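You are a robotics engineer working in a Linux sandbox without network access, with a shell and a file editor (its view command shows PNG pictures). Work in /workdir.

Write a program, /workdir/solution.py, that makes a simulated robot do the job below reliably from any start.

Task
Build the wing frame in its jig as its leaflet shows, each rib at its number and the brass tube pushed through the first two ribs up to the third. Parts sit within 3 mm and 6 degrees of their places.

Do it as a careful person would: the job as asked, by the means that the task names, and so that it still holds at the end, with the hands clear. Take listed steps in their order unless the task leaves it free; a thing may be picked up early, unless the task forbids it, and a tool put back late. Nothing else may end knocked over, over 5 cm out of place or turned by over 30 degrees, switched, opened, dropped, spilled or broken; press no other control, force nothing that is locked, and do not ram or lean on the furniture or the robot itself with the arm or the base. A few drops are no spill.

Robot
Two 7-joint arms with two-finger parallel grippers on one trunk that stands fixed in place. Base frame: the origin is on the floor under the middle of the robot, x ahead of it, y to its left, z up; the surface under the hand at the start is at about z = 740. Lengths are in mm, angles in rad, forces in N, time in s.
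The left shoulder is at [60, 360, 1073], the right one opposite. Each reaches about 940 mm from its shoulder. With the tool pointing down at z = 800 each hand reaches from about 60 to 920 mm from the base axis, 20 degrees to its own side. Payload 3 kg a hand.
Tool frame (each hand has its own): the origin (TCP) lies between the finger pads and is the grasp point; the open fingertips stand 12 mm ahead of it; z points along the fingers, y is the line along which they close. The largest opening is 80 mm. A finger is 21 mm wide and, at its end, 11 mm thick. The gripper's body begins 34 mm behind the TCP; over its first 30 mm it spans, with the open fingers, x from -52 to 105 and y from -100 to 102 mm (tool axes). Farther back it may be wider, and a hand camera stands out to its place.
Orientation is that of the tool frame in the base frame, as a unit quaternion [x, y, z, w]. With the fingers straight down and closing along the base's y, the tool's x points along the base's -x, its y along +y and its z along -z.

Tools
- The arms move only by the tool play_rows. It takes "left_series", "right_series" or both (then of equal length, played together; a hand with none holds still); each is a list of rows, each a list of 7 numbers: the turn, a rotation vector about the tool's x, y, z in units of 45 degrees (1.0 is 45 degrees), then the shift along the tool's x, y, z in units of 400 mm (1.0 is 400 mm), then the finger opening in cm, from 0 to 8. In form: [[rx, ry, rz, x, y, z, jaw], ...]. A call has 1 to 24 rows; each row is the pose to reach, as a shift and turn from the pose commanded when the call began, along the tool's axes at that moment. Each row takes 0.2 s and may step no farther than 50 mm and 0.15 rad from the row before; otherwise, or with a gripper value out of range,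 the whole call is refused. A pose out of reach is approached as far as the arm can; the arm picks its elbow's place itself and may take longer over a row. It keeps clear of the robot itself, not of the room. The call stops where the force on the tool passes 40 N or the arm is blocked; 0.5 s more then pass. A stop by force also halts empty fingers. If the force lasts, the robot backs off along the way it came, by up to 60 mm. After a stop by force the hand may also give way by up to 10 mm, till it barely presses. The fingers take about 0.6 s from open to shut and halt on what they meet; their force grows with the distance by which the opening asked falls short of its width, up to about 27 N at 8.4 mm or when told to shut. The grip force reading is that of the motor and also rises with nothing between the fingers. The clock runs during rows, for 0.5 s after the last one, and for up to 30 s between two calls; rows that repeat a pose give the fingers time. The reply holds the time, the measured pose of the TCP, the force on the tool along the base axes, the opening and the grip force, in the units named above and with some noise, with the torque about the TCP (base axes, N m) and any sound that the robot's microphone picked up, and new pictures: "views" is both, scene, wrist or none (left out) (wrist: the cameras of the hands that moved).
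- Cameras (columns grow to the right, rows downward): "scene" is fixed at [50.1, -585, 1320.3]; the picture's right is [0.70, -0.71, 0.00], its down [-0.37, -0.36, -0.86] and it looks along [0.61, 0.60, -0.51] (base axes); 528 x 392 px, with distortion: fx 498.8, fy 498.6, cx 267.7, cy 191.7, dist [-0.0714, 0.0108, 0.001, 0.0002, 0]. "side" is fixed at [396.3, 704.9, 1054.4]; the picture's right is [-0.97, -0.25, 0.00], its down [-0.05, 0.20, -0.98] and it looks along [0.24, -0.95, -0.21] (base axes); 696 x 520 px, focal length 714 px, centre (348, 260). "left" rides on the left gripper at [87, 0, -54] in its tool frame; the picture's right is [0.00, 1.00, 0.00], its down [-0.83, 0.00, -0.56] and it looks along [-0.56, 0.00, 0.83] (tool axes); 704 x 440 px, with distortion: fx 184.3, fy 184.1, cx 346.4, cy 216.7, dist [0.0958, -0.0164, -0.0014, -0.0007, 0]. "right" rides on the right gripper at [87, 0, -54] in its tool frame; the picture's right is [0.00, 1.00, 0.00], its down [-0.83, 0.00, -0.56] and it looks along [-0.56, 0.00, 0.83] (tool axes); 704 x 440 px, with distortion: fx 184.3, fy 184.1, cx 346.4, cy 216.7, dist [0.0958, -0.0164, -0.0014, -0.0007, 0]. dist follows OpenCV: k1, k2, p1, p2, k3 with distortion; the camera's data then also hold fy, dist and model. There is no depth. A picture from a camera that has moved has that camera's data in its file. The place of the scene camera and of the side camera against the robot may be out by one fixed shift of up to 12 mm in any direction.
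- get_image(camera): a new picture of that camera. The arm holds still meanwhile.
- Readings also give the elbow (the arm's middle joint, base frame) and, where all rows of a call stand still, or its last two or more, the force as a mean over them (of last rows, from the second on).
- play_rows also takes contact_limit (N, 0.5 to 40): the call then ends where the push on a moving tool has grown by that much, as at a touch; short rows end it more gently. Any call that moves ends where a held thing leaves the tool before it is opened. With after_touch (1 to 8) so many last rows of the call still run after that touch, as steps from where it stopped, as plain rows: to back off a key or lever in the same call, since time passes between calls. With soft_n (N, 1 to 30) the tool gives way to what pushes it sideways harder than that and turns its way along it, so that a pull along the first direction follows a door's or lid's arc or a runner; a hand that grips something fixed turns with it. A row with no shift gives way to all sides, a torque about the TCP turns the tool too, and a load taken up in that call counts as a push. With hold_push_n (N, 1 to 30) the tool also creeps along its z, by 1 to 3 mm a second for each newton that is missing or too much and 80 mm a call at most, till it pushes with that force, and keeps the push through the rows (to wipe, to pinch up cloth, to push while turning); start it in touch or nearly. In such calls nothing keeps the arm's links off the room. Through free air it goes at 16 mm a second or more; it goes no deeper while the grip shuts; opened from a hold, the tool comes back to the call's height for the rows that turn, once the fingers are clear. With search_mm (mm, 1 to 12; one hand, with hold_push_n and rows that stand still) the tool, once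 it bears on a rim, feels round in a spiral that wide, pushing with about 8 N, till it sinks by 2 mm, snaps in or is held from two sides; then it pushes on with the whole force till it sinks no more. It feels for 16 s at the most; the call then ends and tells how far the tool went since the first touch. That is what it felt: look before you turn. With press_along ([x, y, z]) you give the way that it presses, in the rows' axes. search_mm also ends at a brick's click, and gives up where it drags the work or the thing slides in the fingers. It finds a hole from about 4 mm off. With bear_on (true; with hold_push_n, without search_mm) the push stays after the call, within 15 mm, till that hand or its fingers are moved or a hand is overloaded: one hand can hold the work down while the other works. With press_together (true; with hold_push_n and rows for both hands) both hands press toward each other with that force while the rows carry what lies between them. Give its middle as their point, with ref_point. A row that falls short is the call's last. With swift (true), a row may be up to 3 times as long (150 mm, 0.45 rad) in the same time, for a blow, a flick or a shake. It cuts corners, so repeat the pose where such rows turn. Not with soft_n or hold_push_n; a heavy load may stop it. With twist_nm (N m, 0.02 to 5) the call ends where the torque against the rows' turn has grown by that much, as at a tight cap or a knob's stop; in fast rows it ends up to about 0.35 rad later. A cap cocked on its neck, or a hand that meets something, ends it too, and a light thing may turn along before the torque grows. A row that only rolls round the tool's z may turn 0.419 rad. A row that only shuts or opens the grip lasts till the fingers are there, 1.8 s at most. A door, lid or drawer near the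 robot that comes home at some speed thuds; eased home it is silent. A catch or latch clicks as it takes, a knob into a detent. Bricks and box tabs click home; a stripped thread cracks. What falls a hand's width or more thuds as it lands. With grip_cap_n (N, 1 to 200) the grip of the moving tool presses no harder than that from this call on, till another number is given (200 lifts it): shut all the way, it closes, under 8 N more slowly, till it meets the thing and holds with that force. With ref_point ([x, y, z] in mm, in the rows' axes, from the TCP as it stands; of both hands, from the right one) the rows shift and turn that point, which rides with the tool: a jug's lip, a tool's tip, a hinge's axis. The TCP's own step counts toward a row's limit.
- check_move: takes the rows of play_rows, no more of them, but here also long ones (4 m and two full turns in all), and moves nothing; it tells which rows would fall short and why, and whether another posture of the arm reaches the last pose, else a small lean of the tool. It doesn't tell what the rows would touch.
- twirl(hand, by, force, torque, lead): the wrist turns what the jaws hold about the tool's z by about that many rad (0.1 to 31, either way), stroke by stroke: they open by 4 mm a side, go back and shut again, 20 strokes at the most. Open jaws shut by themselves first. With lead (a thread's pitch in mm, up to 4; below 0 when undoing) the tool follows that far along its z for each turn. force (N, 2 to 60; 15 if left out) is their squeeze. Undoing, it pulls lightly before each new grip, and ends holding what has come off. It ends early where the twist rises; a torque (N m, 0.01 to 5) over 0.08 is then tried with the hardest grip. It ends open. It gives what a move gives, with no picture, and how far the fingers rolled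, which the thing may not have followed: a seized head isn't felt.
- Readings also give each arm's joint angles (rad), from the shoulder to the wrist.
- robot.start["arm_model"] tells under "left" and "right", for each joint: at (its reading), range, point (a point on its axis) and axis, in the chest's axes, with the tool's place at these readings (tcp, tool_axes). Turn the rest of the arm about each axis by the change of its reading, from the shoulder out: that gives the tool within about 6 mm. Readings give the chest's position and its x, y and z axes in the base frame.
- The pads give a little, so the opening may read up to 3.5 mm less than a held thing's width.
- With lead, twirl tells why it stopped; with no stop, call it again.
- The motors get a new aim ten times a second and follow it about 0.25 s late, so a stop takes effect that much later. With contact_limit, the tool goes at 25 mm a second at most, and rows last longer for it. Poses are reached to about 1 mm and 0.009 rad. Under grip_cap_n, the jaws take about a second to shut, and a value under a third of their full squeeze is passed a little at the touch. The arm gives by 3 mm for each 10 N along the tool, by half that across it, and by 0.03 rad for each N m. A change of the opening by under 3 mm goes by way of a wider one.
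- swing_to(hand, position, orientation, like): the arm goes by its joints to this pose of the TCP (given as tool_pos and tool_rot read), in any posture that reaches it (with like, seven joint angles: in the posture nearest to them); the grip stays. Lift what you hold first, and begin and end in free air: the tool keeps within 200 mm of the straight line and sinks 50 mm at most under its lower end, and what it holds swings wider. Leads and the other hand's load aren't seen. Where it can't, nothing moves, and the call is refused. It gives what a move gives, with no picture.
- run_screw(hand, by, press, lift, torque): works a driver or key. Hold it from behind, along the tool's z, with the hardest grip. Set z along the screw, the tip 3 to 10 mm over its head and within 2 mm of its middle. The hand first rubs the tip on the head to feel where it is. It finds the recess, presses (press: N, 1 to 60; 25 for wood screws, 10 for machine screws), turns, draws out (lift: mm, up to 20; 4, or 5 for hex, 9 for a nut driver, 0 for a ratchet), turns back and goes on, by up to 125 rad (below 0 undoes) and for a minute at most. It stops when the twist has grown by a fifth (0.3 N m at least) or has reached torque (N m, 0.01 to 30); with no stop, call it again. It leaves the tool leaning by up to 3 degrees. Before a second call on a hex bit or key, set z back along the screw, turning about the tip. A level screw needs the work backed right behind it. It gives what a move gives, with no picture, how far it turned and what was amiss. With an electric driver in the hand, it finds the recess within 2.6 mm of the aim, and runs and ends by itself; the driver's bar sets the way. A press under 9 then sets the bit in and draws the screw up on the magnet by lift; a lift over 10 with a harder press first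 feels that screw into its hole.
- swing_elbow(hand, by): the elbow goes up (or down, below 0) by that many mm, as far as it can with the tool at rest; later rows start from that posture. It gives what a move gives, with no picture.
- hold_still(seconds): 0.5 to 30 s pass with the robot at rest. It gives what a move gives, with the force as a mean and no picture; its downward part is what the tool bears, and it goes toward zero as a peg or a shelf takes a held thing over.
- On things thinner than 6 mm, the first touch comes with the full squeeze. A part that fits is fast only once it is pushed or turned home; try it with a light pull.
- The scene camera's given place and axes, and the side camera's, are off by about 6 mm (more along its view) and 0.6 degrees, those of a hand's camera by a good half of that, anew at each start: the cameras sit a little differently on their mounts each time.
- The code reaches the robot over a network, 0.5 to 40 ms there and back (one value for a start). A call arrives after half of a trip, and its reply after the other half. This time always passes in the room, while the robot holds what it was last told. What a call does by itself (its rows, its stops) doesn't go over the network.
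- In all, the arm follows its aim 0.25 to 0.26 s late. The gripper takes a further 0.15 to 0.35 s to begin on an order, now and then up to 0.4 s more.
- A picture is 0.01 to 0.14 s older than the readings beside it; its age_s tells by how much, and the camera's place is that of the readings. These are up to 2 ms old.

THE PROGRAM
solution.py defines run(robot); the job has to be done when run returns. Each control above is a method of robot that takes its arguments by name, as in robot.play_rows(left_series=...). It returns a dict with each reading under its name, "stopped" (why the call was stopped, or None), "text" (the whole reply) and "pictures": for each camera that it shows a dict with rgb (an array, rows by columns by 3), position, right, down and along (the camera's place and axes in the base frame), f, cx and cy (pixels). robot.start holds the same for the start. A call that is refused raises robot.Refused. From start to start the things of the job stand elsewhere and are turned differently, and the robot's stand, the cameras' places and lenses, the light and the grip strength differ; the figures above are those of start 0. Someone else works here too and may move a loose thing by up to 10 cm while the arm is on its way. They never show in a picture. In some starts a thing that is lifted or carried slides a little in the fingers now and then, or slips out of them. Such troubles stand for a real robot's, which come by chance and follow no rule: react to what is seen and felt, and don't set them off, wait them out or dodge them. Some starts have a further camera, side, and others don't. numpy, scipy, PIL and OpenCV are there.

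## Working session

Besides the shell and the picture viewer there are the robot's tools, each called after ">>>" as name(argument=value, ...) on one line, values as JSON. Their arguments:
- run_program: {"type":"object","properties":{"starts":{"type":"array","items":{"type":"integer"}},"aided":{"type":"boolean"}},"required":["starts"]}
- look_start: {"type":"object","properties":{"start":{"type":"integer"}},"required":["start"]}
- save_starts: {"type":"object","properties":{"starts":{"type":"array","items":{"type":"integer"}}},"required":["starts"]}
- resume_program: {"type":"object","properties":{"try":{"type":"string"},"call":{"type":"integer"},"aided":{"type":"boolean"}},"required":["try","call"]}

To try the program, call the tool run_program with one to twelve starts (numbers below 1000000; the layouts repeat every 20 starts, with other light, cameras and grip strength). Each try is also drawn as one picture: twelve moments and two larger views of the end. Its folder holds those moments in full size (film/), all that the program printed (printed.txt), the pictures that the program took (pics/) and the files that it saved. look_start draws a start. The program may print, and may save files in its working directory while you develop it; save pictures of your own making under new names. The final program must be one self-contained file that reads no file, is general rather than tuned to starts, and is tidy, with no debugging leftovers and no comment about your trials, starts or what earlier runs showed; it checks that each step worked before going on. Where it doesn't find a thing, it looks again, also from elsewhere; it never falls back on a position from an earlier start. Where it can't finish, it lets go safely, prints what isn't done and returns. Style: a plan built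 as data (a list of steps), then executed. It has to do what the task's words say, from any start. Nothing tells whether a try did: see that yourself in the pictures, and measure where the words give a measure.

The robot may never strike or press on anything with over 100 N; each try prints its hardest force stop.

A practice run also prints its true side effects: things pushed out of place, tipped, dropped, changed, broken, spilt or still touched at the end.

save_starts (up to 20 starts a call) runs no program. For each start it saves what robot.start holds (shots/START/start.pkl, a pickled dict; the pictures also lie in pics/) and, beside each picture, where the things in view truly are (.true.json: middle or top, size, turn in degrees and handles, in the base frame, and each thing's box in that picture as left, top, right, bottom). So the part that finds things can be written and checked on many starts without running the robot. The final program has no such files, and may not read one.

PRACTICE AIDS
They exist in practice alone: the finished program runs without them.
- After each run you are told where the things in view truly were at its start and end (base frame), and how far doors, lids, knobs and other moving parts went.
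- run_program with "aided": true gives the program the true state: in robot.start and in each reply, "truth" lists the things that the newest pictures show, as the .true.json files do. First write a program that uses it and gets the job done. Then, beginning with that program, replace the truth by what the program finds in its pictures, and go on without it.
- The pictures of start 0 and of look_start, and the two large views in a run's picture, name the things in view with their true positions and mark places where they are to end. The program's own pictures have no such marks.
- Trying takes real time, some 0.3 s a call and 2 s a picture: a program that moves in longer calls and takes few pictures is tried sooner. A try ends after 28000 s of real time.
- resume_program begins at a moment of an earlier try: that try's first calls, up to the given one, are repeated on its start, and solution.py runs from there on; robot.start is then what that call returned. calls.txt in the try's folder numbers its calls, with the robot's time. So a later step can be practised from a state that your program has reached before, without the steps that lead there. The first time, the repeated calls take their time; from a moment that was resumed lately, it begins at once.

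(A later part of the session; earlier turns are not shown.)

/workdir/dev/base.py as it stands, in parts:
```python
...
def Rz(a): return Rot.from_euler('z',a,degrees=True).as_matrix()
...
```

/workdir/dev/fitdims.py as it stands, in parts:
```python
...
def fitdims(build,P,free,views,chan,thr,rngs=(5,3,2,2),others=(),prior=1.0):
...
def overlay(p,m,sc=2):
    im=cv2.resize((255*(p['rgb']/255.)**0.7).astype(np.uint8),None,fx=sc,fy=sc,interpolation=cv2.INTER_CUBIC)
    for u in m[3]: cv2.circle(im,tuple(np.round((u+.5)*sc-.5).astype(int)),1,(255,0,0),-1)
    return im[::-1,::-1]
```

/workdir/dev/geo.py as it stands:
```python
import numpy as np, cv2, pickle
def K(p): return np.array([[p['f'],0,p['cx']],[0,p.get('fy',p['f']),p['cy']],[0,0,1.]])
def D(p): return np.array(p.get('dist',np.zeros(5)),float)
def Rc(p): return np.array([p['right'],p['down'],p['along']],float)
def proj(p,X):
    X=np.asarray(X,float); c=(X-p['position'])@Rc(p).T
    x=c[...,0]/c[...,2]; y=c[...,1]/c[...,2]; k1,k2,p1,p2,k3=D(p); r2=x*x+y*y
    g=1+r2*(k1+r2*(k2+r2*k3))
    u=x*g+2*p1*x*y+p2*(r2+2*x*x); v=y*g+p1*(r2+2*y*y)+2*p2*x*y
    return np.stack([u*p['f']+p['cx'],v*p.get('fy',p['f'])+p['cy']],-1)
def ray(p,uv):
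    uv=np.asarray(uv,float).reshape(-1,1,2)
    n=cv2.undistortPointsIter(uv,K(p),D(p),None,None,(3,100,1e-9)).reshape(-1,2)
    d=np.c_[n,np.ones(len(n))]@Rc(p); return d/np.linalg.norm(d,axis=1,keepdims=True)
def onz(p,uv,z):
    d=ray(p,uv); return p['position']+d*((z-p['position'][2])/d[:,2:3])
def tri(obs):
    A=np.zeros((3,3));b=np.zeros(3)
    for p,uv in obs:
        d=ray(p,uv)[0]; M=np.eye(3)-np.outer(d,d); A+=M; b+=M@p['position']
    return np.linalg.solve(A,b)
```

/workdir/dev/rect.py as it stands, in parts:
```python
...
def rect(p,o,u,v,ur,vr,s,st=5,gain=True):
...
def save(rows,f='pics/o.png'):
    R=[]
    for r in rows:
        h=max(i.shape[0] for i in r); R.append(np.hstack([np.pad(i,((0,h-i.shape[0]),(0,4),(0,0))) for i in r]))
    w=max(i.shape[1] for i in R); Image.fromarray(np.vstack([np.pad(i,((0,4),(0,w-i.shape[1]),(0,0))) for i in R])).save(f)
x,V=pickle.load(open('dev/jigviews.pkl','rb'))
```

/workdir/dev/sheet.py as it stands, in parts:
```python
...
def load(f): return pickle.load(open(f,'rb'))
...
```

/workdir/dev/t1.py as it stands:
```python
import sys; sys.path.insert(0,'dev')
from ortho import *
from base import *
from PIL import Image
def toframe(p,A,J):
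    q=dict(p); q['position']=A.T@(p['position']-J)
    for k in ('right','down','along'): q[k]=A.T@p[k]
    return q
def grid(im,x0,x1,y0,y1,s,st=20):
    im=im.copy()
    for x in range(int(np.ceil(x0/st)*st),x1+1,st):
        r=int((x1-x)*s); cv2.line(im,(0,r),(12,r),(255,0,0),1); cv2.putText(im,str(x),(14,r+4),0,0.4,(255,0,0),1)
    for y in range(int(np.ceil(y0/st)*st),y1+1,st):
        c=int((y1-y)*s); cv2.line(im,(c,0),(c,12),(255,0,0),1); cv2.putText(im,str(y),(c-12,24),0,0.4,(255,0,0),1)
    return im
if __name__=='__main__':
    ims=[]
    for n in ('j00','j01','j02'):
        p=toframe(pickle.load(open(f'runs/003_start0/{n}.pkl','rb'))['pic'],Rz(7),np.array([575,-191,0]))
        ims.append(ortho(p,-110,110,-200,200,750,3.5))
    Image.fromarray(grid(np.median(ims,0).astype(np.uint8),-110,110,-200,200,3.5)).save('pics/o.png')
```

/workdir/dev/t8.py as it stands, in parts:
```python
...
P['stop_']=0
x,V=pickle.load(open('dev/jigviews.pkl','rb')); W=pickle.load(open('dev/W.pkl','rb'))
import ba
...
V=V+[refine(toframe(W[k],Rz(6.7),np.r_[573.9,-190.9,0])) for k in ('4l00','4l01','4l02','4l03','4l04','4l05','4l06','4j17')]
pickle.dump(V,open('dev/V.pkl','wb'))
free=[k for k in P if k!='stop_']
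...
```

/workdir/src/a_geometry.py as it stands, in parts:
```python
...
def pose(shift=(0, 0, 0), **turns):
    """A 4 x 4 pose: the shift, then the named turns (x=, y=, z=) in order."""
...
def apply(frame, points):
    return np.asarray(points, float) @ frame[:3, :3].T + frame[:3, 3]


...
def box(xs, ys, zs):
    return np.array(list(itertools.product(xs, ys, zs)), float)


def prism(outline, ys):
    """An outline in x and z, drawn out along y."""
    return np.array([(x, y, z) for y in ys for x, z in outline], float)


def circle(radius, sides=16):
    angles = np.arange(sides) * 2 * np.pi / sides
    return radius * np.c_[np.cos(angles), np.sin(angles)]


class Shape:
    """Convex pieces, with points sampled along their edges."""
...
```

View /workdir/pics/o.png

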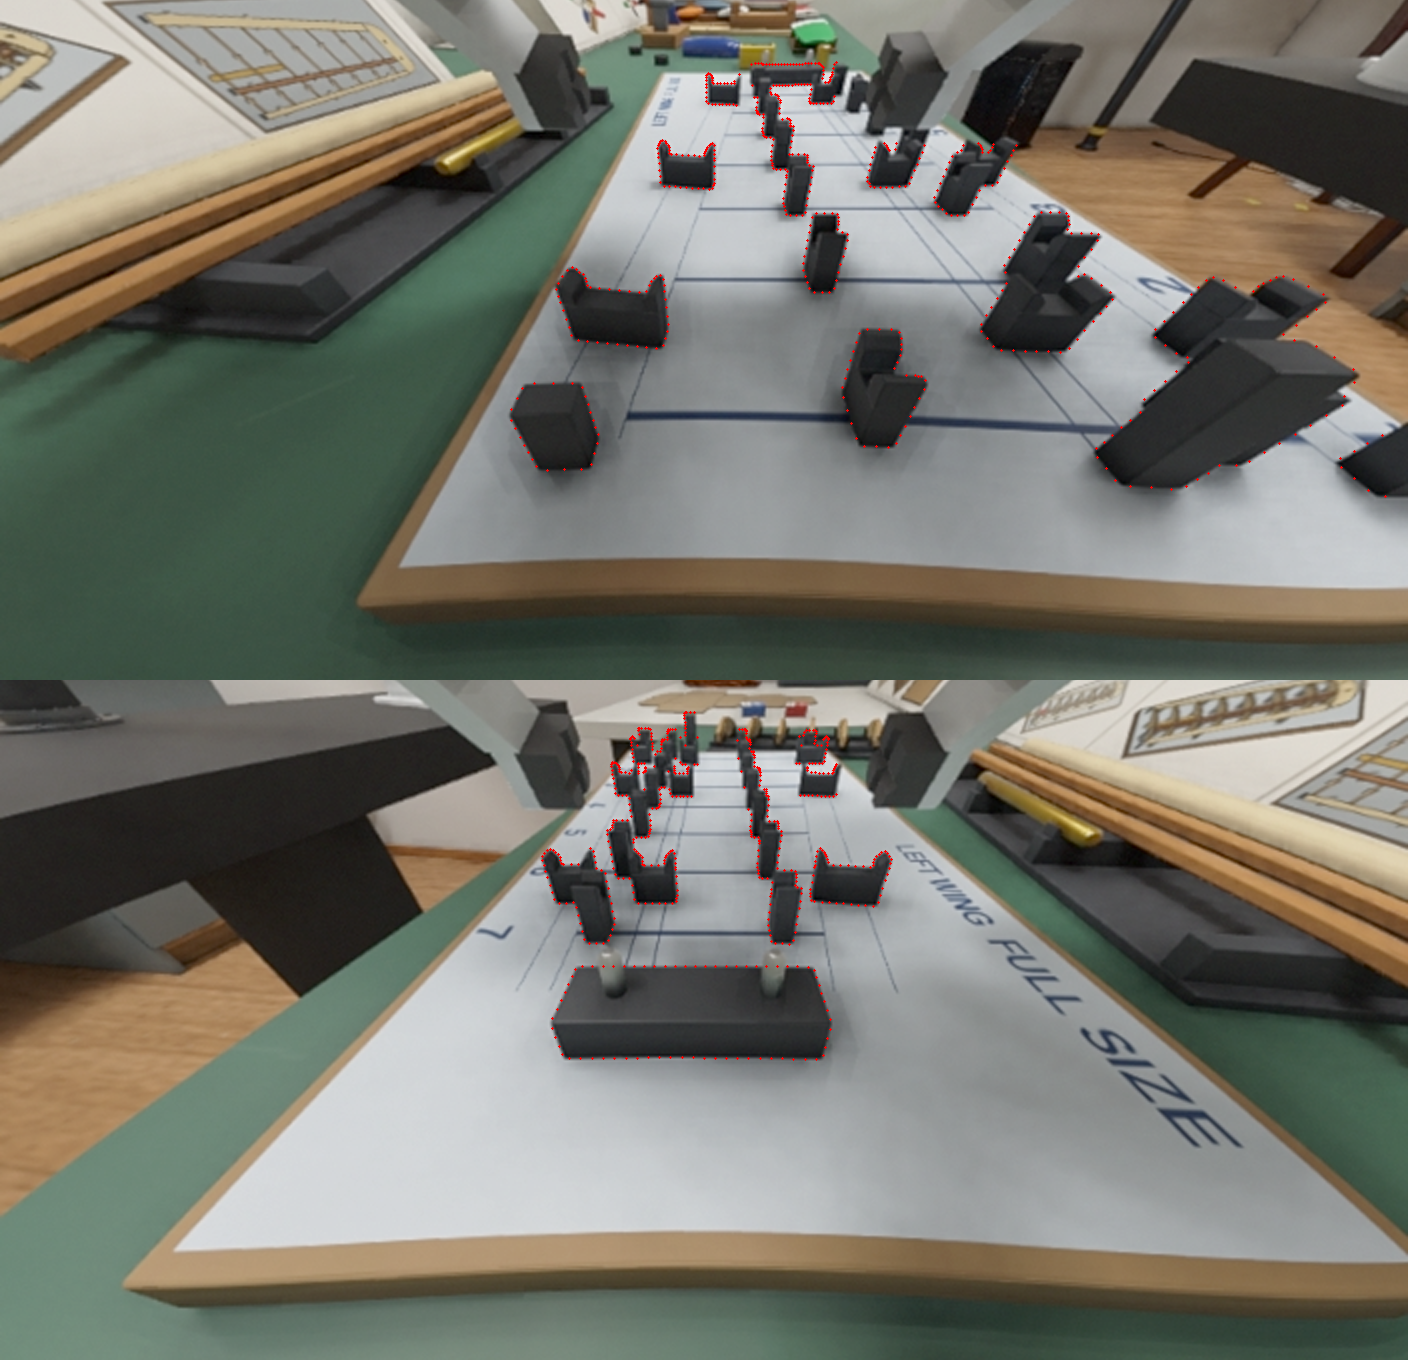

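```bash
cd /workdir; cat > dev/t9.py <<'EOF'
from fitdims import *
W=pickle.load(open('dev/W.pkl','rb')); V=pickle.load(open('dev/V.pkl','rb'))
WARM=[1,0,-1]
# ribs
order=[4,2,6,0,3,5,1]
def rib(P,k):
    g=lambda k:P[k]
    n=-(36-2*k)+g('dn'); t=96-6*k+g('dt'); w=(-g('th'),g('th')); h=g('nh')
    A=[(n+1.2,0),(n,1.2),(n,g('hn'))]+[(n+(-h-n)*f,g(a)) for f,a in ((.25,'a1'),(.6,'a2'))]+[(-h,g('ht')),(-h,0)]
    B=[(h,0),(h,g('ht2'))]+[(h+(t-h)*f,g(a)) for f,a in ((.27,'b1'),(.6,'b2'))]+[(t,g('htl')),(t,1.2),(t-1.2,0)]
    return [prism(A,w),box((-h-1,h+1),w,(g('w0'),g('w1'))),prism(B,w)]
def holder(P):
    T=pose((P['hx'],P['hy'],740),z=P['ha']); out=[box((-110,110),(-43,43),(0,5))]
    for y in (-32.5,30):
        out.append(box((-106,106),(y-4.5,y+4.5),(5,12)))
        for s in range(7):
            for d in (-1,1): out.append(box((32*s-96+d*2.5,32*s-96+d*6),(y-4.5,y+4.5),(12,19)))
    return [apply(T,p) for p in out]
def build(P):
    out=[]
    for s,k in enumerate(order):
        T=pose((P['hx'],P['hy'],0),z=P['ha'])@pose((P['pitch']*(s-3)+P[f'dx{s}'],-15.5+P[f'dy{s}'],P['z']),z=90)
        out+=[apply(T,p) for p in rib(P,k)]
    return out
P=dict(hx=637.3,hy=80,ha=-6,z=752,pitch=32,dn=0,dt=0,th=2,nh=4.4,hn=10,a1=14,a2=18,ht=20.2,ht2=20.3,b1=18.5,b2=13,htl=5,w0=6.2,w1=14)
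for s in range(7): P[f'dx{s}']=0;P[f'dy{s}']=0
views=[W[k] for k in W if k[1]=='h' or k=='4t12']
P,M=fitdims(build,P,[k for k in P if k not in('pitch','dx3','dy3')],views,WARM,8,(8,5,3,2,2),others=[(Shape(holder(P)),False)])
ks=[k for k in W if k[1]=='h' or k=='4t12']
ims=[overlay(views[i],M[i])[300:] for i in (ks.index('3h32'),ks.index('4h08'))]
Image.fromarray(np.vstack(ims)).save('pics/o.png')
# strips
def build(P):
    g=lambda k:P[k]; out=[]
    c=g('c');c2=g('c2')
    sp=[(-4+c,0),(-4,c),(-4,6-c2),(-4+c2,6),(4-c2,6),(4,6-c2),(4,c),(4-c,0)]
    secs=[sp,sp,[(-3,0),(4,0),(4,10),(0,8.7),(-3,6.8),(-4,3.5),(-4,1.2)],[(-8,0),(8,0),(8,1.9),(-8,5.5)]]
    for i,s in enumerate(secs): out.append(apply(pose((g(f'x{i}'),g(f'y{i}'),g('z')),z=g('a')),prism(s,(-g(f'l{i}'),g(f'l{i}')))))
    L=g('tl'); out.append(apply(pose((g('tx'),g('ty'),g('z')+4),z=g('a')),np.vstack([prism(circle(g('r')),(-L+g('tc'),L-g('tc'))),prism(circle(g('r2')),(-L,L))])))
    return out
P=dict(c=.8,c2=.5,z=758,a=0,x0=750,x1=773,x2=796,x3=823,tx=727,ty=-170,tl=50,r=4,r2=3,tc=2)
for i in range(4): P[f'y{i}']=-170;P[f'l{i}']=147
views=[W[k] for k in W if k[1]=='r']
P,M=fitdims(build,P,list(P),views,WARM,8,(6,4,2,2))
EOF
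time python3 dev/t9.py
```

```text
8 3990 0.364 bias 0.09
5 4037 0.36 bias 0.13
3 3992 0.35 bias 0.15
2 3962 0.339 bias 0.14
2 3960 0.338 bias 0.14
hx=636.65, hy=79.84, ha=-5.77, z=752.10, dn=0.28, dt=-0.03, th=2.02, nh=4.68, hn=10.07, a1=13.77, a2=17.33, ht=20.35, ht2=20.04, b1=18.64, b2=13.43, htl=5.01, w0=6.13, w1=13.75, dx0=-0.23, dy0=-0.10, dx1=-0.17, dy1=-0.06, dx2=-0.04, dy2=-0.00, dx4=-0.13, dy4=-0.06, dx5=-0.07, dy5=-0.05, dx6=-0.17, dy6=-0.09
6 2467 0.298 bias -0.05
4 2441 0.279 bias -0.03
2 2424 0.265 bias -0.0
2 2422 0.268 bias -0.0
c=0.88, c2=0.68, z=758.01, a=0.01, x0=749.64, x1=772.64, x2=795.63, x3=822.45, tx=726.77, ty=-169.88, tl=49.73, r=3.88, r2=3.03, tc=2.28?, y0=-169.99, l0=147.02, y1=-169.95, l1=146.99, y2=-169.93, l2=147.10, y3=-170.04, l3=147.32
real	0m14.573s
user	0m19.238s
sys	0m0.312s
```

View /workdir/pics/o.png

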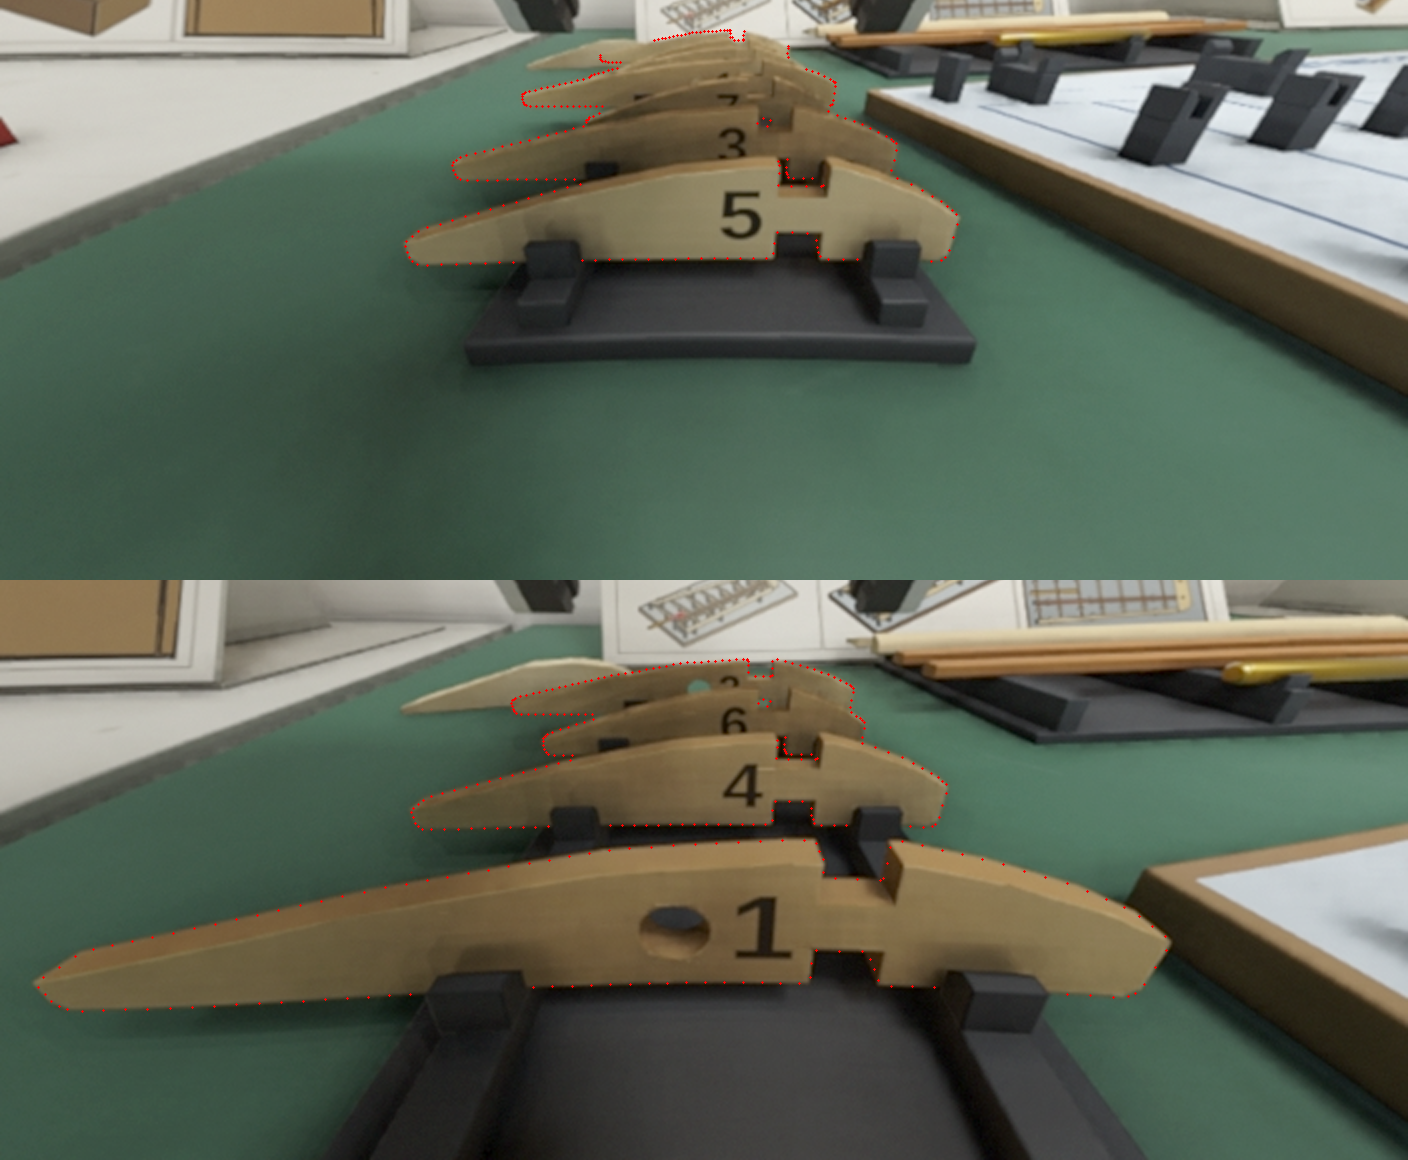

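```bash
cd /workdir; cat > dev/t10.py <<'EOF'
from fitdims import *
from geo import tri
from rect import rect,save
W=pickle.load(open('dev/W.pkl','rb')); V=pickle.load(open('dev/V.pkl','rb'))
WARM=[1,0,-1]
def block(P):
    g=lambda k:P[k]; pts=[]
    prof=[(0.02,0),(0,3),(0,10),(0.14,17),(0.31,19.5),(0.515,19),(1,3),(1,0)]
    for i in range(4):
        n,t,s,x=g(f'n{i}'),g(f't{i}'),g(f's{i}'),g(f'x{i}')
        pts+=[(x,n+(t-n)*f,z*s) for f,z in prof]
    return np.array(pts)
def build(P): return [apply(pose((P['x'],P['y'],740),z=P['a']),block(P))]
P=dict(x=796,y=156,a=8,n0=-51.7,t0=51.5,s0=1,x0=-15,n1=-47,t1=48,s1=.9,x1=1.5,n2=-36,t2=37,s2=.62,x2=12,n3=-27,t3=28,s3=.4,x3=15)
ks=['4t09','4t10','4t11','4t12','4t13','3h39','3h40','3h41']; views=[W[k] for k in ks]
P,M=fitdims(build,P,[k for k in P if k not in('x0','n0')],views,WARM,8,(8,5,3,2,2,2),prior=.3)
print({k:round(v,2) for k,v in P.items()})
Tf=lambda p:toframe(p,Rz(P['a']),np.array([P['x'],P['y'],0]))
for y0,z0 in ((15.5,754),(-19.5,758)):
    obs=[]
    for p in views:
        q=Tf(p); uv=proj(q,[-2,y0,z0]); g=q['rgb'].astype(float)@[.3,.6,.1]
        r=int(np.linalg.norm(proj(q,[-2,y0+5,z0])-uv))+3; u,v=np.round(uv).astype(int); w=g[v-r:v+r+1,u-r:u+r+1]
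        m=(w<0.8*np.percentile(w,70)).astype(np.uint8); n,l,st,c=cv2.connectedComponentsWithStats(m)
        i=1+np.argmin(np.linalg.norm(c[1:]-r,axis=1)); obs.append((q,c[i]+[u-r,v-r]))
    obs=[obs[i] for i in (1,2,4,5,6,7)]
    X=tri(obs); print(X,[np.round(proj(q,X)-uv,1) for q,uv in obs])
ex,ey,ez=np.eye(3)
Hf=lambda p:toframe(p,Rz(-5.77),np.array([636.65,79.84,0]))
save([[overlay(views[i],M[i])[380:780,350:1050] for i in (1,3)],[overlay(views[i],M[i])[380:780,350:1050] for i in (4,7)],
 [rect(V[33],[0,-143.7,0],ex,ez,(-42,10),(782,762),14),rect(V[13],[-33.5,0,0],ey,ez,(-132,-155),(782,762),14),rect(Hf(W['4h08']),[-2,0,0],ey,ez,(14,-14),(772,750),12)]])
EOF
time python3 dev/t10.py
```

```text
8 762 0.462 bias 0.55
5 789 0.461 bias 0.52
3 789 0.412 bias 0.52
2 766 0.35 bias 0.53
2 746 0.327 bias 0.49
2 744 0.335 bias 0.5
x=796.10, y=155.99, a=7.96, t0=51.19, s0=1.02, n1=-47.12?, t1=47.29, s1=0.95, x1=2.22?, n2=-45.79?, t2=37.18?, s2=0.70, x2=12.64?, n3=-41.66?, t3=31.90?, s3=0.63, x3=14.21
{'x': np.float64(796.1), 'y': np.float64(155.99), 'a': np.float64(7.96), 'n0': -51.7, 't0': np.float64(51.19), 's0': np.float64(1.02), 'x0': -15, 'n1': np.float64(-47.12), 't1': np.float64(47.29), 's1': np.float64(0.95), 'x1': np.float64(2.22), 'n2': np.float64(-45.79), 't2': np.float64(37.18), 's2': np.float64(0.7), 'x2': np.float64(12.64), 'n3': np.float64(-41.66), 't3': np.float64(31.9), 's3': np.float64(0.63), 'x3': np.float64(14.21)}
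[ -2.427  14.878 752.872] [array([-0.7, -0.2]), array([0.3, 0.4]), array([-0.2,  0.4]), array([ 0.2, -0.2]), array([-0.3,  0.2]), array([-0.3,  0.1])]
[ -2.363 -21.08  758.269] [array([-0.5, -0.2]), array([0.4, 0.4]), array([-0.3, -0. ]), array([ 0. , -0.3]), array([-0.3,  0.1]), array([-0.3,  0.2])]
real	0m3.778s
user	0m5.269s
sys	0m0.428s
```

View /workdir/pics/o.png

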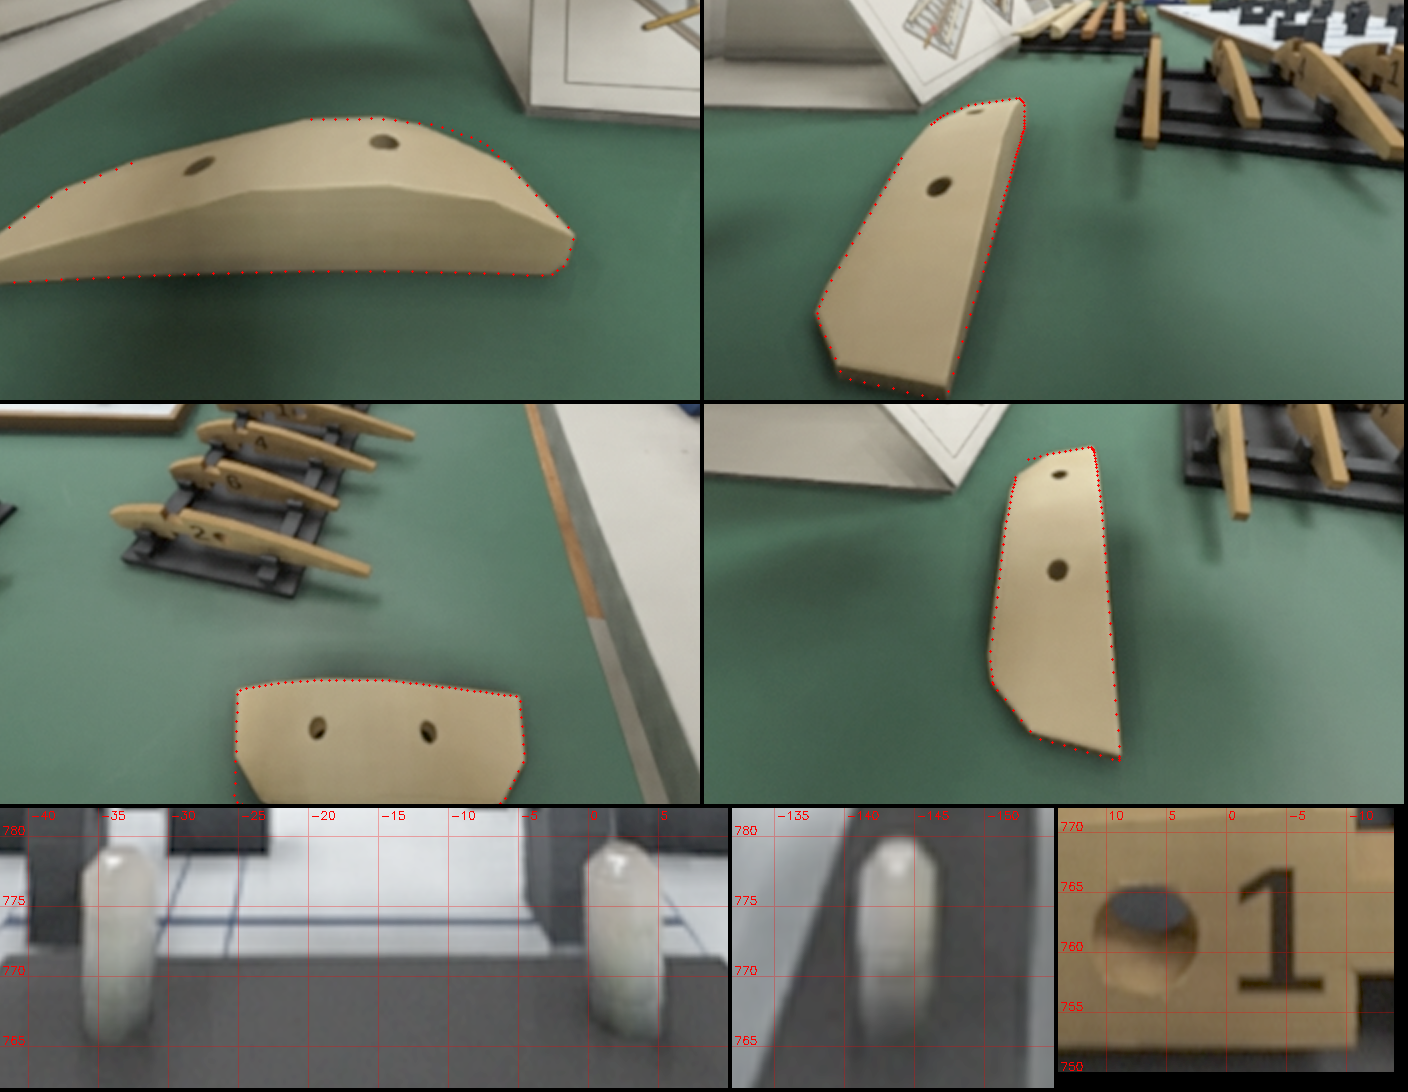

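```bash
cd /workdir && ls -la . src dev runs && cat src/a_geometry.py && cat dev/base.py
```

```text
.:
total 68
drwxr-xr-x  8 agent agent  4096 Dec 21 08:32 .
drwxr-xr-x 22 root  root   4096 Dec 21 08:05 ..
-rw-r--r--  1 agent agent 27993 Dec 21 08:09 all.txt
drwxr-xr-x  2 agent agent  4096 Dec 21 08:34 dev
drwxr-xr-x  2 agent agent  4096 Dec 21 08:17 pics
drwxr-xr-x  5 agent agent  4096 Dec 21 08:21 runs
drwxr-xr-x 22 agent agent  4096 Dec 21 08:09 shots
-rw-r--r--  1 agent agent  4529 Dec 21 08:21 solution.py
drwxr-xr-x  2 agent agent  4096 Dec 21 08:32 src
drwxr-xr-x  3 agent agent  4096 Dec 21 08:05 start0

dev:
total 127216
drwxr-xr-x 2 agent agent     4096 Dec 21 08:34 .
drwxr-xr-x 8 agent agent     4096 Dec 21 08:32 ..
-rw-r--r-- 1 agent agent 31614133 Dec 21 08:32 V.pkl
-rw-r--r-- 1 agent agent 58579226 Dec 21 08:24 W.pkl
-rw-r--r-- 1 agent agent     3923 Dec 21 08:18 ba.py
-rw-r--r-- 1 agent agent     1002 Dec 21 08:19 ba2.py
-rw-r--r-- 1 agent agent     2403 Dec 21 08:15 base.py
-rw-r--r-- 1 agent agent     3450 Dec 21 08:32 fitdims.py
-rw-r--r-- 1 agent agent     1054 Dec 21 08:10 geo.py
-rw-r--r-- 1 agent agent 15807072 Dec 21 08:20 hviews.pkl
-rw-r--r-- 1 agent agent 24175662 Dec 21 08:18 jigviews.pkl
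-rw-r--r-- 1 agent agent      442 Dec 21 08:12 ortho.py
-rw-r--r-- 1 agent agent     1419 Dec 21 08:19 rect.py
-rw-r--r-- 1 agent agent      694 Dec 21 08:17 sheet.py
-rw-r--r-- 1 agent agent      966 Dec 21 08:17 t1.py
-rw-r--r-- 1 agent agent     1854 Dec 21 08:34 t10.py
-rw-r--r-- 1 agent agent      356 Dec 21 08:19 t2.py
-rw-r--r-- 1 agent agent      892 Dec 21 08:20 t3.py
-rw-r--r-- 1 agent agent     1089 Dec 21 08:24 t4.py
-rw-r--r-- 1 agent agent      635 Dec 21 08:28 t5.py
-rw-r--r-- 1 agent agent      854 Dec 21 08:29 t6.py
-rw-r--r-- 1 agent agent      666 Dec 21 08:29 t7.py
-rw-r--r-- 1 agent agent     2149 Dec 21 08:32 t8.py
-rw-r--r-- 1 agent agent     2451 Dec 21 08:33 t9.py

runs:
total 20
drwxr-xr-x 5 agent agent 4096 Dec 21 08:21 .
drwxr-xr-x 8 agent agent 4096 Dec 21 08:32 ..
drwxr-xr-x 4 agent agent 4096 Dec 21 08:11 002_start0
drwxr-xr-x 4 agent agent 4096 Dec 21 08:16 003_start0
drwxr-xr-x 4 agent agent 4096 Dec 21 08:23 004_start0

src:
total 16
drwxr-xr-x 2 agent agent 4096 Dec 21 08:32 .
drwxr-xr-x 8 agent agent 4096 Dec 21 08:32 ..
-rw-r--r-- 1 agent agent 5330 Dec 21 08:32 a_geometry.py
"""Builds the model wing frame in its jig, following the leaflet.

Every thing on the bench is modelled as convex pieces. The hand cameras find
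the things by fitting those models to the edges in their pictures; the same
models give the clearances for each grip. Lengths are in mm, and angles in
degrees unless they are part of a rotation vector.
"""
import itertools
from dataclasses import dataclass

import cv2
import numpy as np
from scipy.ndimage import gaussian_filter1d, map_coordinates
from scipy.spatial import ConvexHull
from scipy.spatial.transform import Rotation


class Setback(Exception):
    """A step did not work out; it can be tried again after a new look."""


# ---------------------------------------------------------------- geometry

def pose(shift=(0, 0, 0), **turns):
    """A 4 x 4 pose: the shift, then the named turns (x=, y=, z=) in order."""
    result = np.eye(4)
    for axis, angle in turns.items():
        result[:3, :3] = result[:3, :3] @ Rotation.from_euler(axis, angle, degrees=True).as_matrix()
    result[:3, 3] = shift
    return result


def twist(six):
    """The pose of a shift and a rotation vector."""
    result = pose(six[:3])
    result[:3, :3] = Rotation.from_rotvec(six[3:]).as_matrix()
    return result


def untwist(frame):
    return np.r_[frame[:3, 3], Rotation.from_matrix(frame[:3, :3]).as_rotvec()]


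def inverse(frame):
    result = np.eye(4)
    result[:3, :3] = frame[:3, :3].T
    result[:3, 3] = -frame[:3, :3].T @ frame[:3, 3]
    return result


def apply(frame, points):
    return np.asarray(points, float) @ frame[:3, :3].T + frame[:3, 3]


def moved(frame, shift):
    """The pose shifted along the base axes."""
    return pose(shift) @ frame


def between(first, second, share):
    """The pose that lies this share of the way from the first to the second."""
    return first @ twist(untwist(inverse(first) @ second) * share)


def heading(frame):
    return np.degrees(np.arctan2(frame[1, 0], frame[0, 0]))


def unit(vectors):
    return vectors / np.maximum(np.linalg.norm(vectors, axis=-1, keepdims=True), 1e-9)


def box(xs, ys, zs):
    return np.array(list(itertools.product(xs, ys, zs)), float)


def prism(outline, ys):
    """An outline in x and z, drawn out along y."""
    return np.array([(x, y, z) for y in ys for x, z in outline], float)


def circle(radius, sides=16):
    angles = np.arange(sides) * 2 * np.pi / sides
    return radius * np.c_[np.cos(angles), np.sin(angles)]


class Shape:
    """Convex pieces, with points sampled along their edges."""

    def __init__(self, pieces, spacing=2.5):
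        faces, samples = [], []
        for corners in pieces:
            planes = []
            for plane in ConvexHull(corners).equations:
                if not any(np.allclose(plane, known, atol=1e-5) for known in planes):
                    planes.append(plane)
            planes = np.array(planes)
            faces.append(planes)
            touching = np.abs(corners @ planes[:, :3].T + planes[:, 3]) < 1e-3
            for a, b in itertools.combinations(range(len(corners)), 2):
                shared = np.flatnonzero(touching[a] & touching[b])
                if len(shared) == 2:
                    edge = corners[b] - corners[a]
                    length = np.linalg.norm(edge)
                    count = int(np.clip(length / spacing, min(3, np.ceil(length / 1.5)), 60))
                    samples += [np.vstack([corners[a] + edge * (i + 0.5) / count, edge / length,
                                           planes[shared, :3]]) for i in range(count)]
        samples = np.array(samples)
        self.points, self.tangents, self.normals = samples[:, 0], samples[:, 1], samples[:, 2:]
        self.planes = np.tile([0.0, 0, 0, -1], (len(faces), max(map(len, faces)), 1))
        for row, planes in zip(self.planes, faces):
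            row[:len(planes)] = planes
        self.corners = np.vstack(pieces)
        self.centres = np.array([(p.min(0) + p.max(0)) / 2 for p in pieces])
        self.radii = np.array([np.linalg.norm(np.ptp(p, axis=0)) / 2 for p in pieces])

    def hit(self, origin, rays):
        """How far each ray goes before it meets the shape (inf if it misses)."""
        towards = self.centres - origin
        aside = np.sum(towards ** 2, 1) - (rays @ towards.T) ** 2
        ray, piece = np.nonzero(aside < self.radii ** 2)
        planes = self.planes[piece]
        rate = np.einsum("ijk,ik->ij", planes[..., :3], rays[ray]) + 1e-12
        crossing = -(planes[..., :3] @ origin + planes[..., 3]) / rate
        enter = np.where(rate < 0, crossing, -np.inf).max(1)
        leave = np.where(rate > 0, crossing, np.inf).min(1)
        met = (enter < leave) & (enter > 0)
        distance = np.full(len(rays), np.inf)
        np.minimum.at(distance, ray[met], enter[met])
        return distance

    def clearance(self, points, limit=30.0):
        """About how far the nearest of the points is outside the shape, up to the limit."""
        apart = np.linalg.norm(points[:, None] - self.centres, axis=2) - self.radii
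        point, piece = np.nonzero(apart < limit)
        planes = self.planes[piece]
        outside = np.einsum("ijk,ik->ij", planes[..., :3], points[point]) + planes[..., 3]
        outside[~planes[..., :3].any(2)] = -np.inf
        return outside.max(1).min(initial=limit)
import numpy as np, pickle, json
from scipy.spatial.transform import Rotation as Rot
np.set_printoptions(precision=2,suppress=True)
DOWN = np.array([[-1.,0,0],[0,1,0],[0,0,-1]])
def Rz(a): return Rot.from_euler('z',a,degrees=True).as_matrix()
def Ry(a): return Rot.from_euler('y',a,degrees=True).as_matrix()
def Rx(a): return Rot.from_euler('x',a,degrees=True).as_matrix()
def O(yaw,lean=0,roll=0): return Rz(yaw)@Ry(-lean)@Rx(roll)@DOWN
CAMP=np.array([87.,0,-54])
class Arm:
    def __init__(s, robot, name):
        s.r=robot; s.n=name; s.jaw=min(80,robot.start[name+'_finger_gap']); s.upd(robot.start); s.cp,s.cR=s.p,s.R
    def upd(s,rep):
        s.rep=rep
        s.p=np.array(rep[s.n+'_tool_pos'],float); s.R=Rot.from_quat(rep[s.n+'_tool_rot']).as_matrix()
        s.F=np.array(rep[s.n+'_ft_force']); s.gap=rep[s.n+'_finger_gap']
    def rows(s,wps,step=45.,ang=0.14):
        rows=[]; pa,Ra=s.cp,s.cR
        for p,R,j in wps:
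            p=np.array(p,float)
            rv=Rot.from_matrix(Ra.T@R).as_rotvec()
            n=max(1,int(np.ceil(max(np.linalg.norm(p-pa)/step,np.linalg.norm(rv)/ang))))
            for i in range(1,n+1):
                rows.append((pa+(p-pa)*i/n, Ra@Rot.from_rotvec(rv*i/n).as_matrix(), j))
            pa,Ra=p,R
        return rows
    def play(s,rows,**kw):
        while rows:
            ch,rows=rows[:20],rows[20:]
            ser=[list(Rot.from_matrix(s.cR.T@R).as_rotvec()/(np.pi/4))+list(s.cR.T@(p-s.cp)/400)+[j/10] for p,R,j in ch]
            ser=[[float(x) for x in r] for r in ser]
            rep=s.r.play_rows(**{s.n+'_series':ser},**kw); s.upd(rep); s.jaw=ch[-1][2]; s.cp,s.cR=ch[-1][:2]
            if rep['stopped']:
                print('STOP',rep['stopped']); s.cp,s.cR=s.p,s.R; break
        return s.rep
    def go(s,p,R=None,j=None,step=45.,hold=0,**kw):
        R=s.cR if R is None else R; j=s.jaw if j is None else j
        rows=s.rows([(p,R,j)],step)
        return s.play(rows+rows[-1:]*hold,**kw)
    def err(s): return s.p-s.cp, np.degrees(Rot.from_matrix(s.R@s.cR.T).as_rotvec())
    def cam(s,c,R,**kw):
        return s.go(np.array(c)-R@CAMP,R,**kw)
    def shot(s,name=None):
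        rep=s.r.get_image(camera=s.n); pic=rep['pictures'][s.n]
        if name: pickle.dump(dict(pic=pic,p=s.p,R=s.R,cp=s.cp,cR=s.cR,hand=s.n,q=s.rep[s.n+'_joint angles'],truth=rep.get('truth'),keys=list(rep)),open(name+'.pkl','wb'))
        return pic
```

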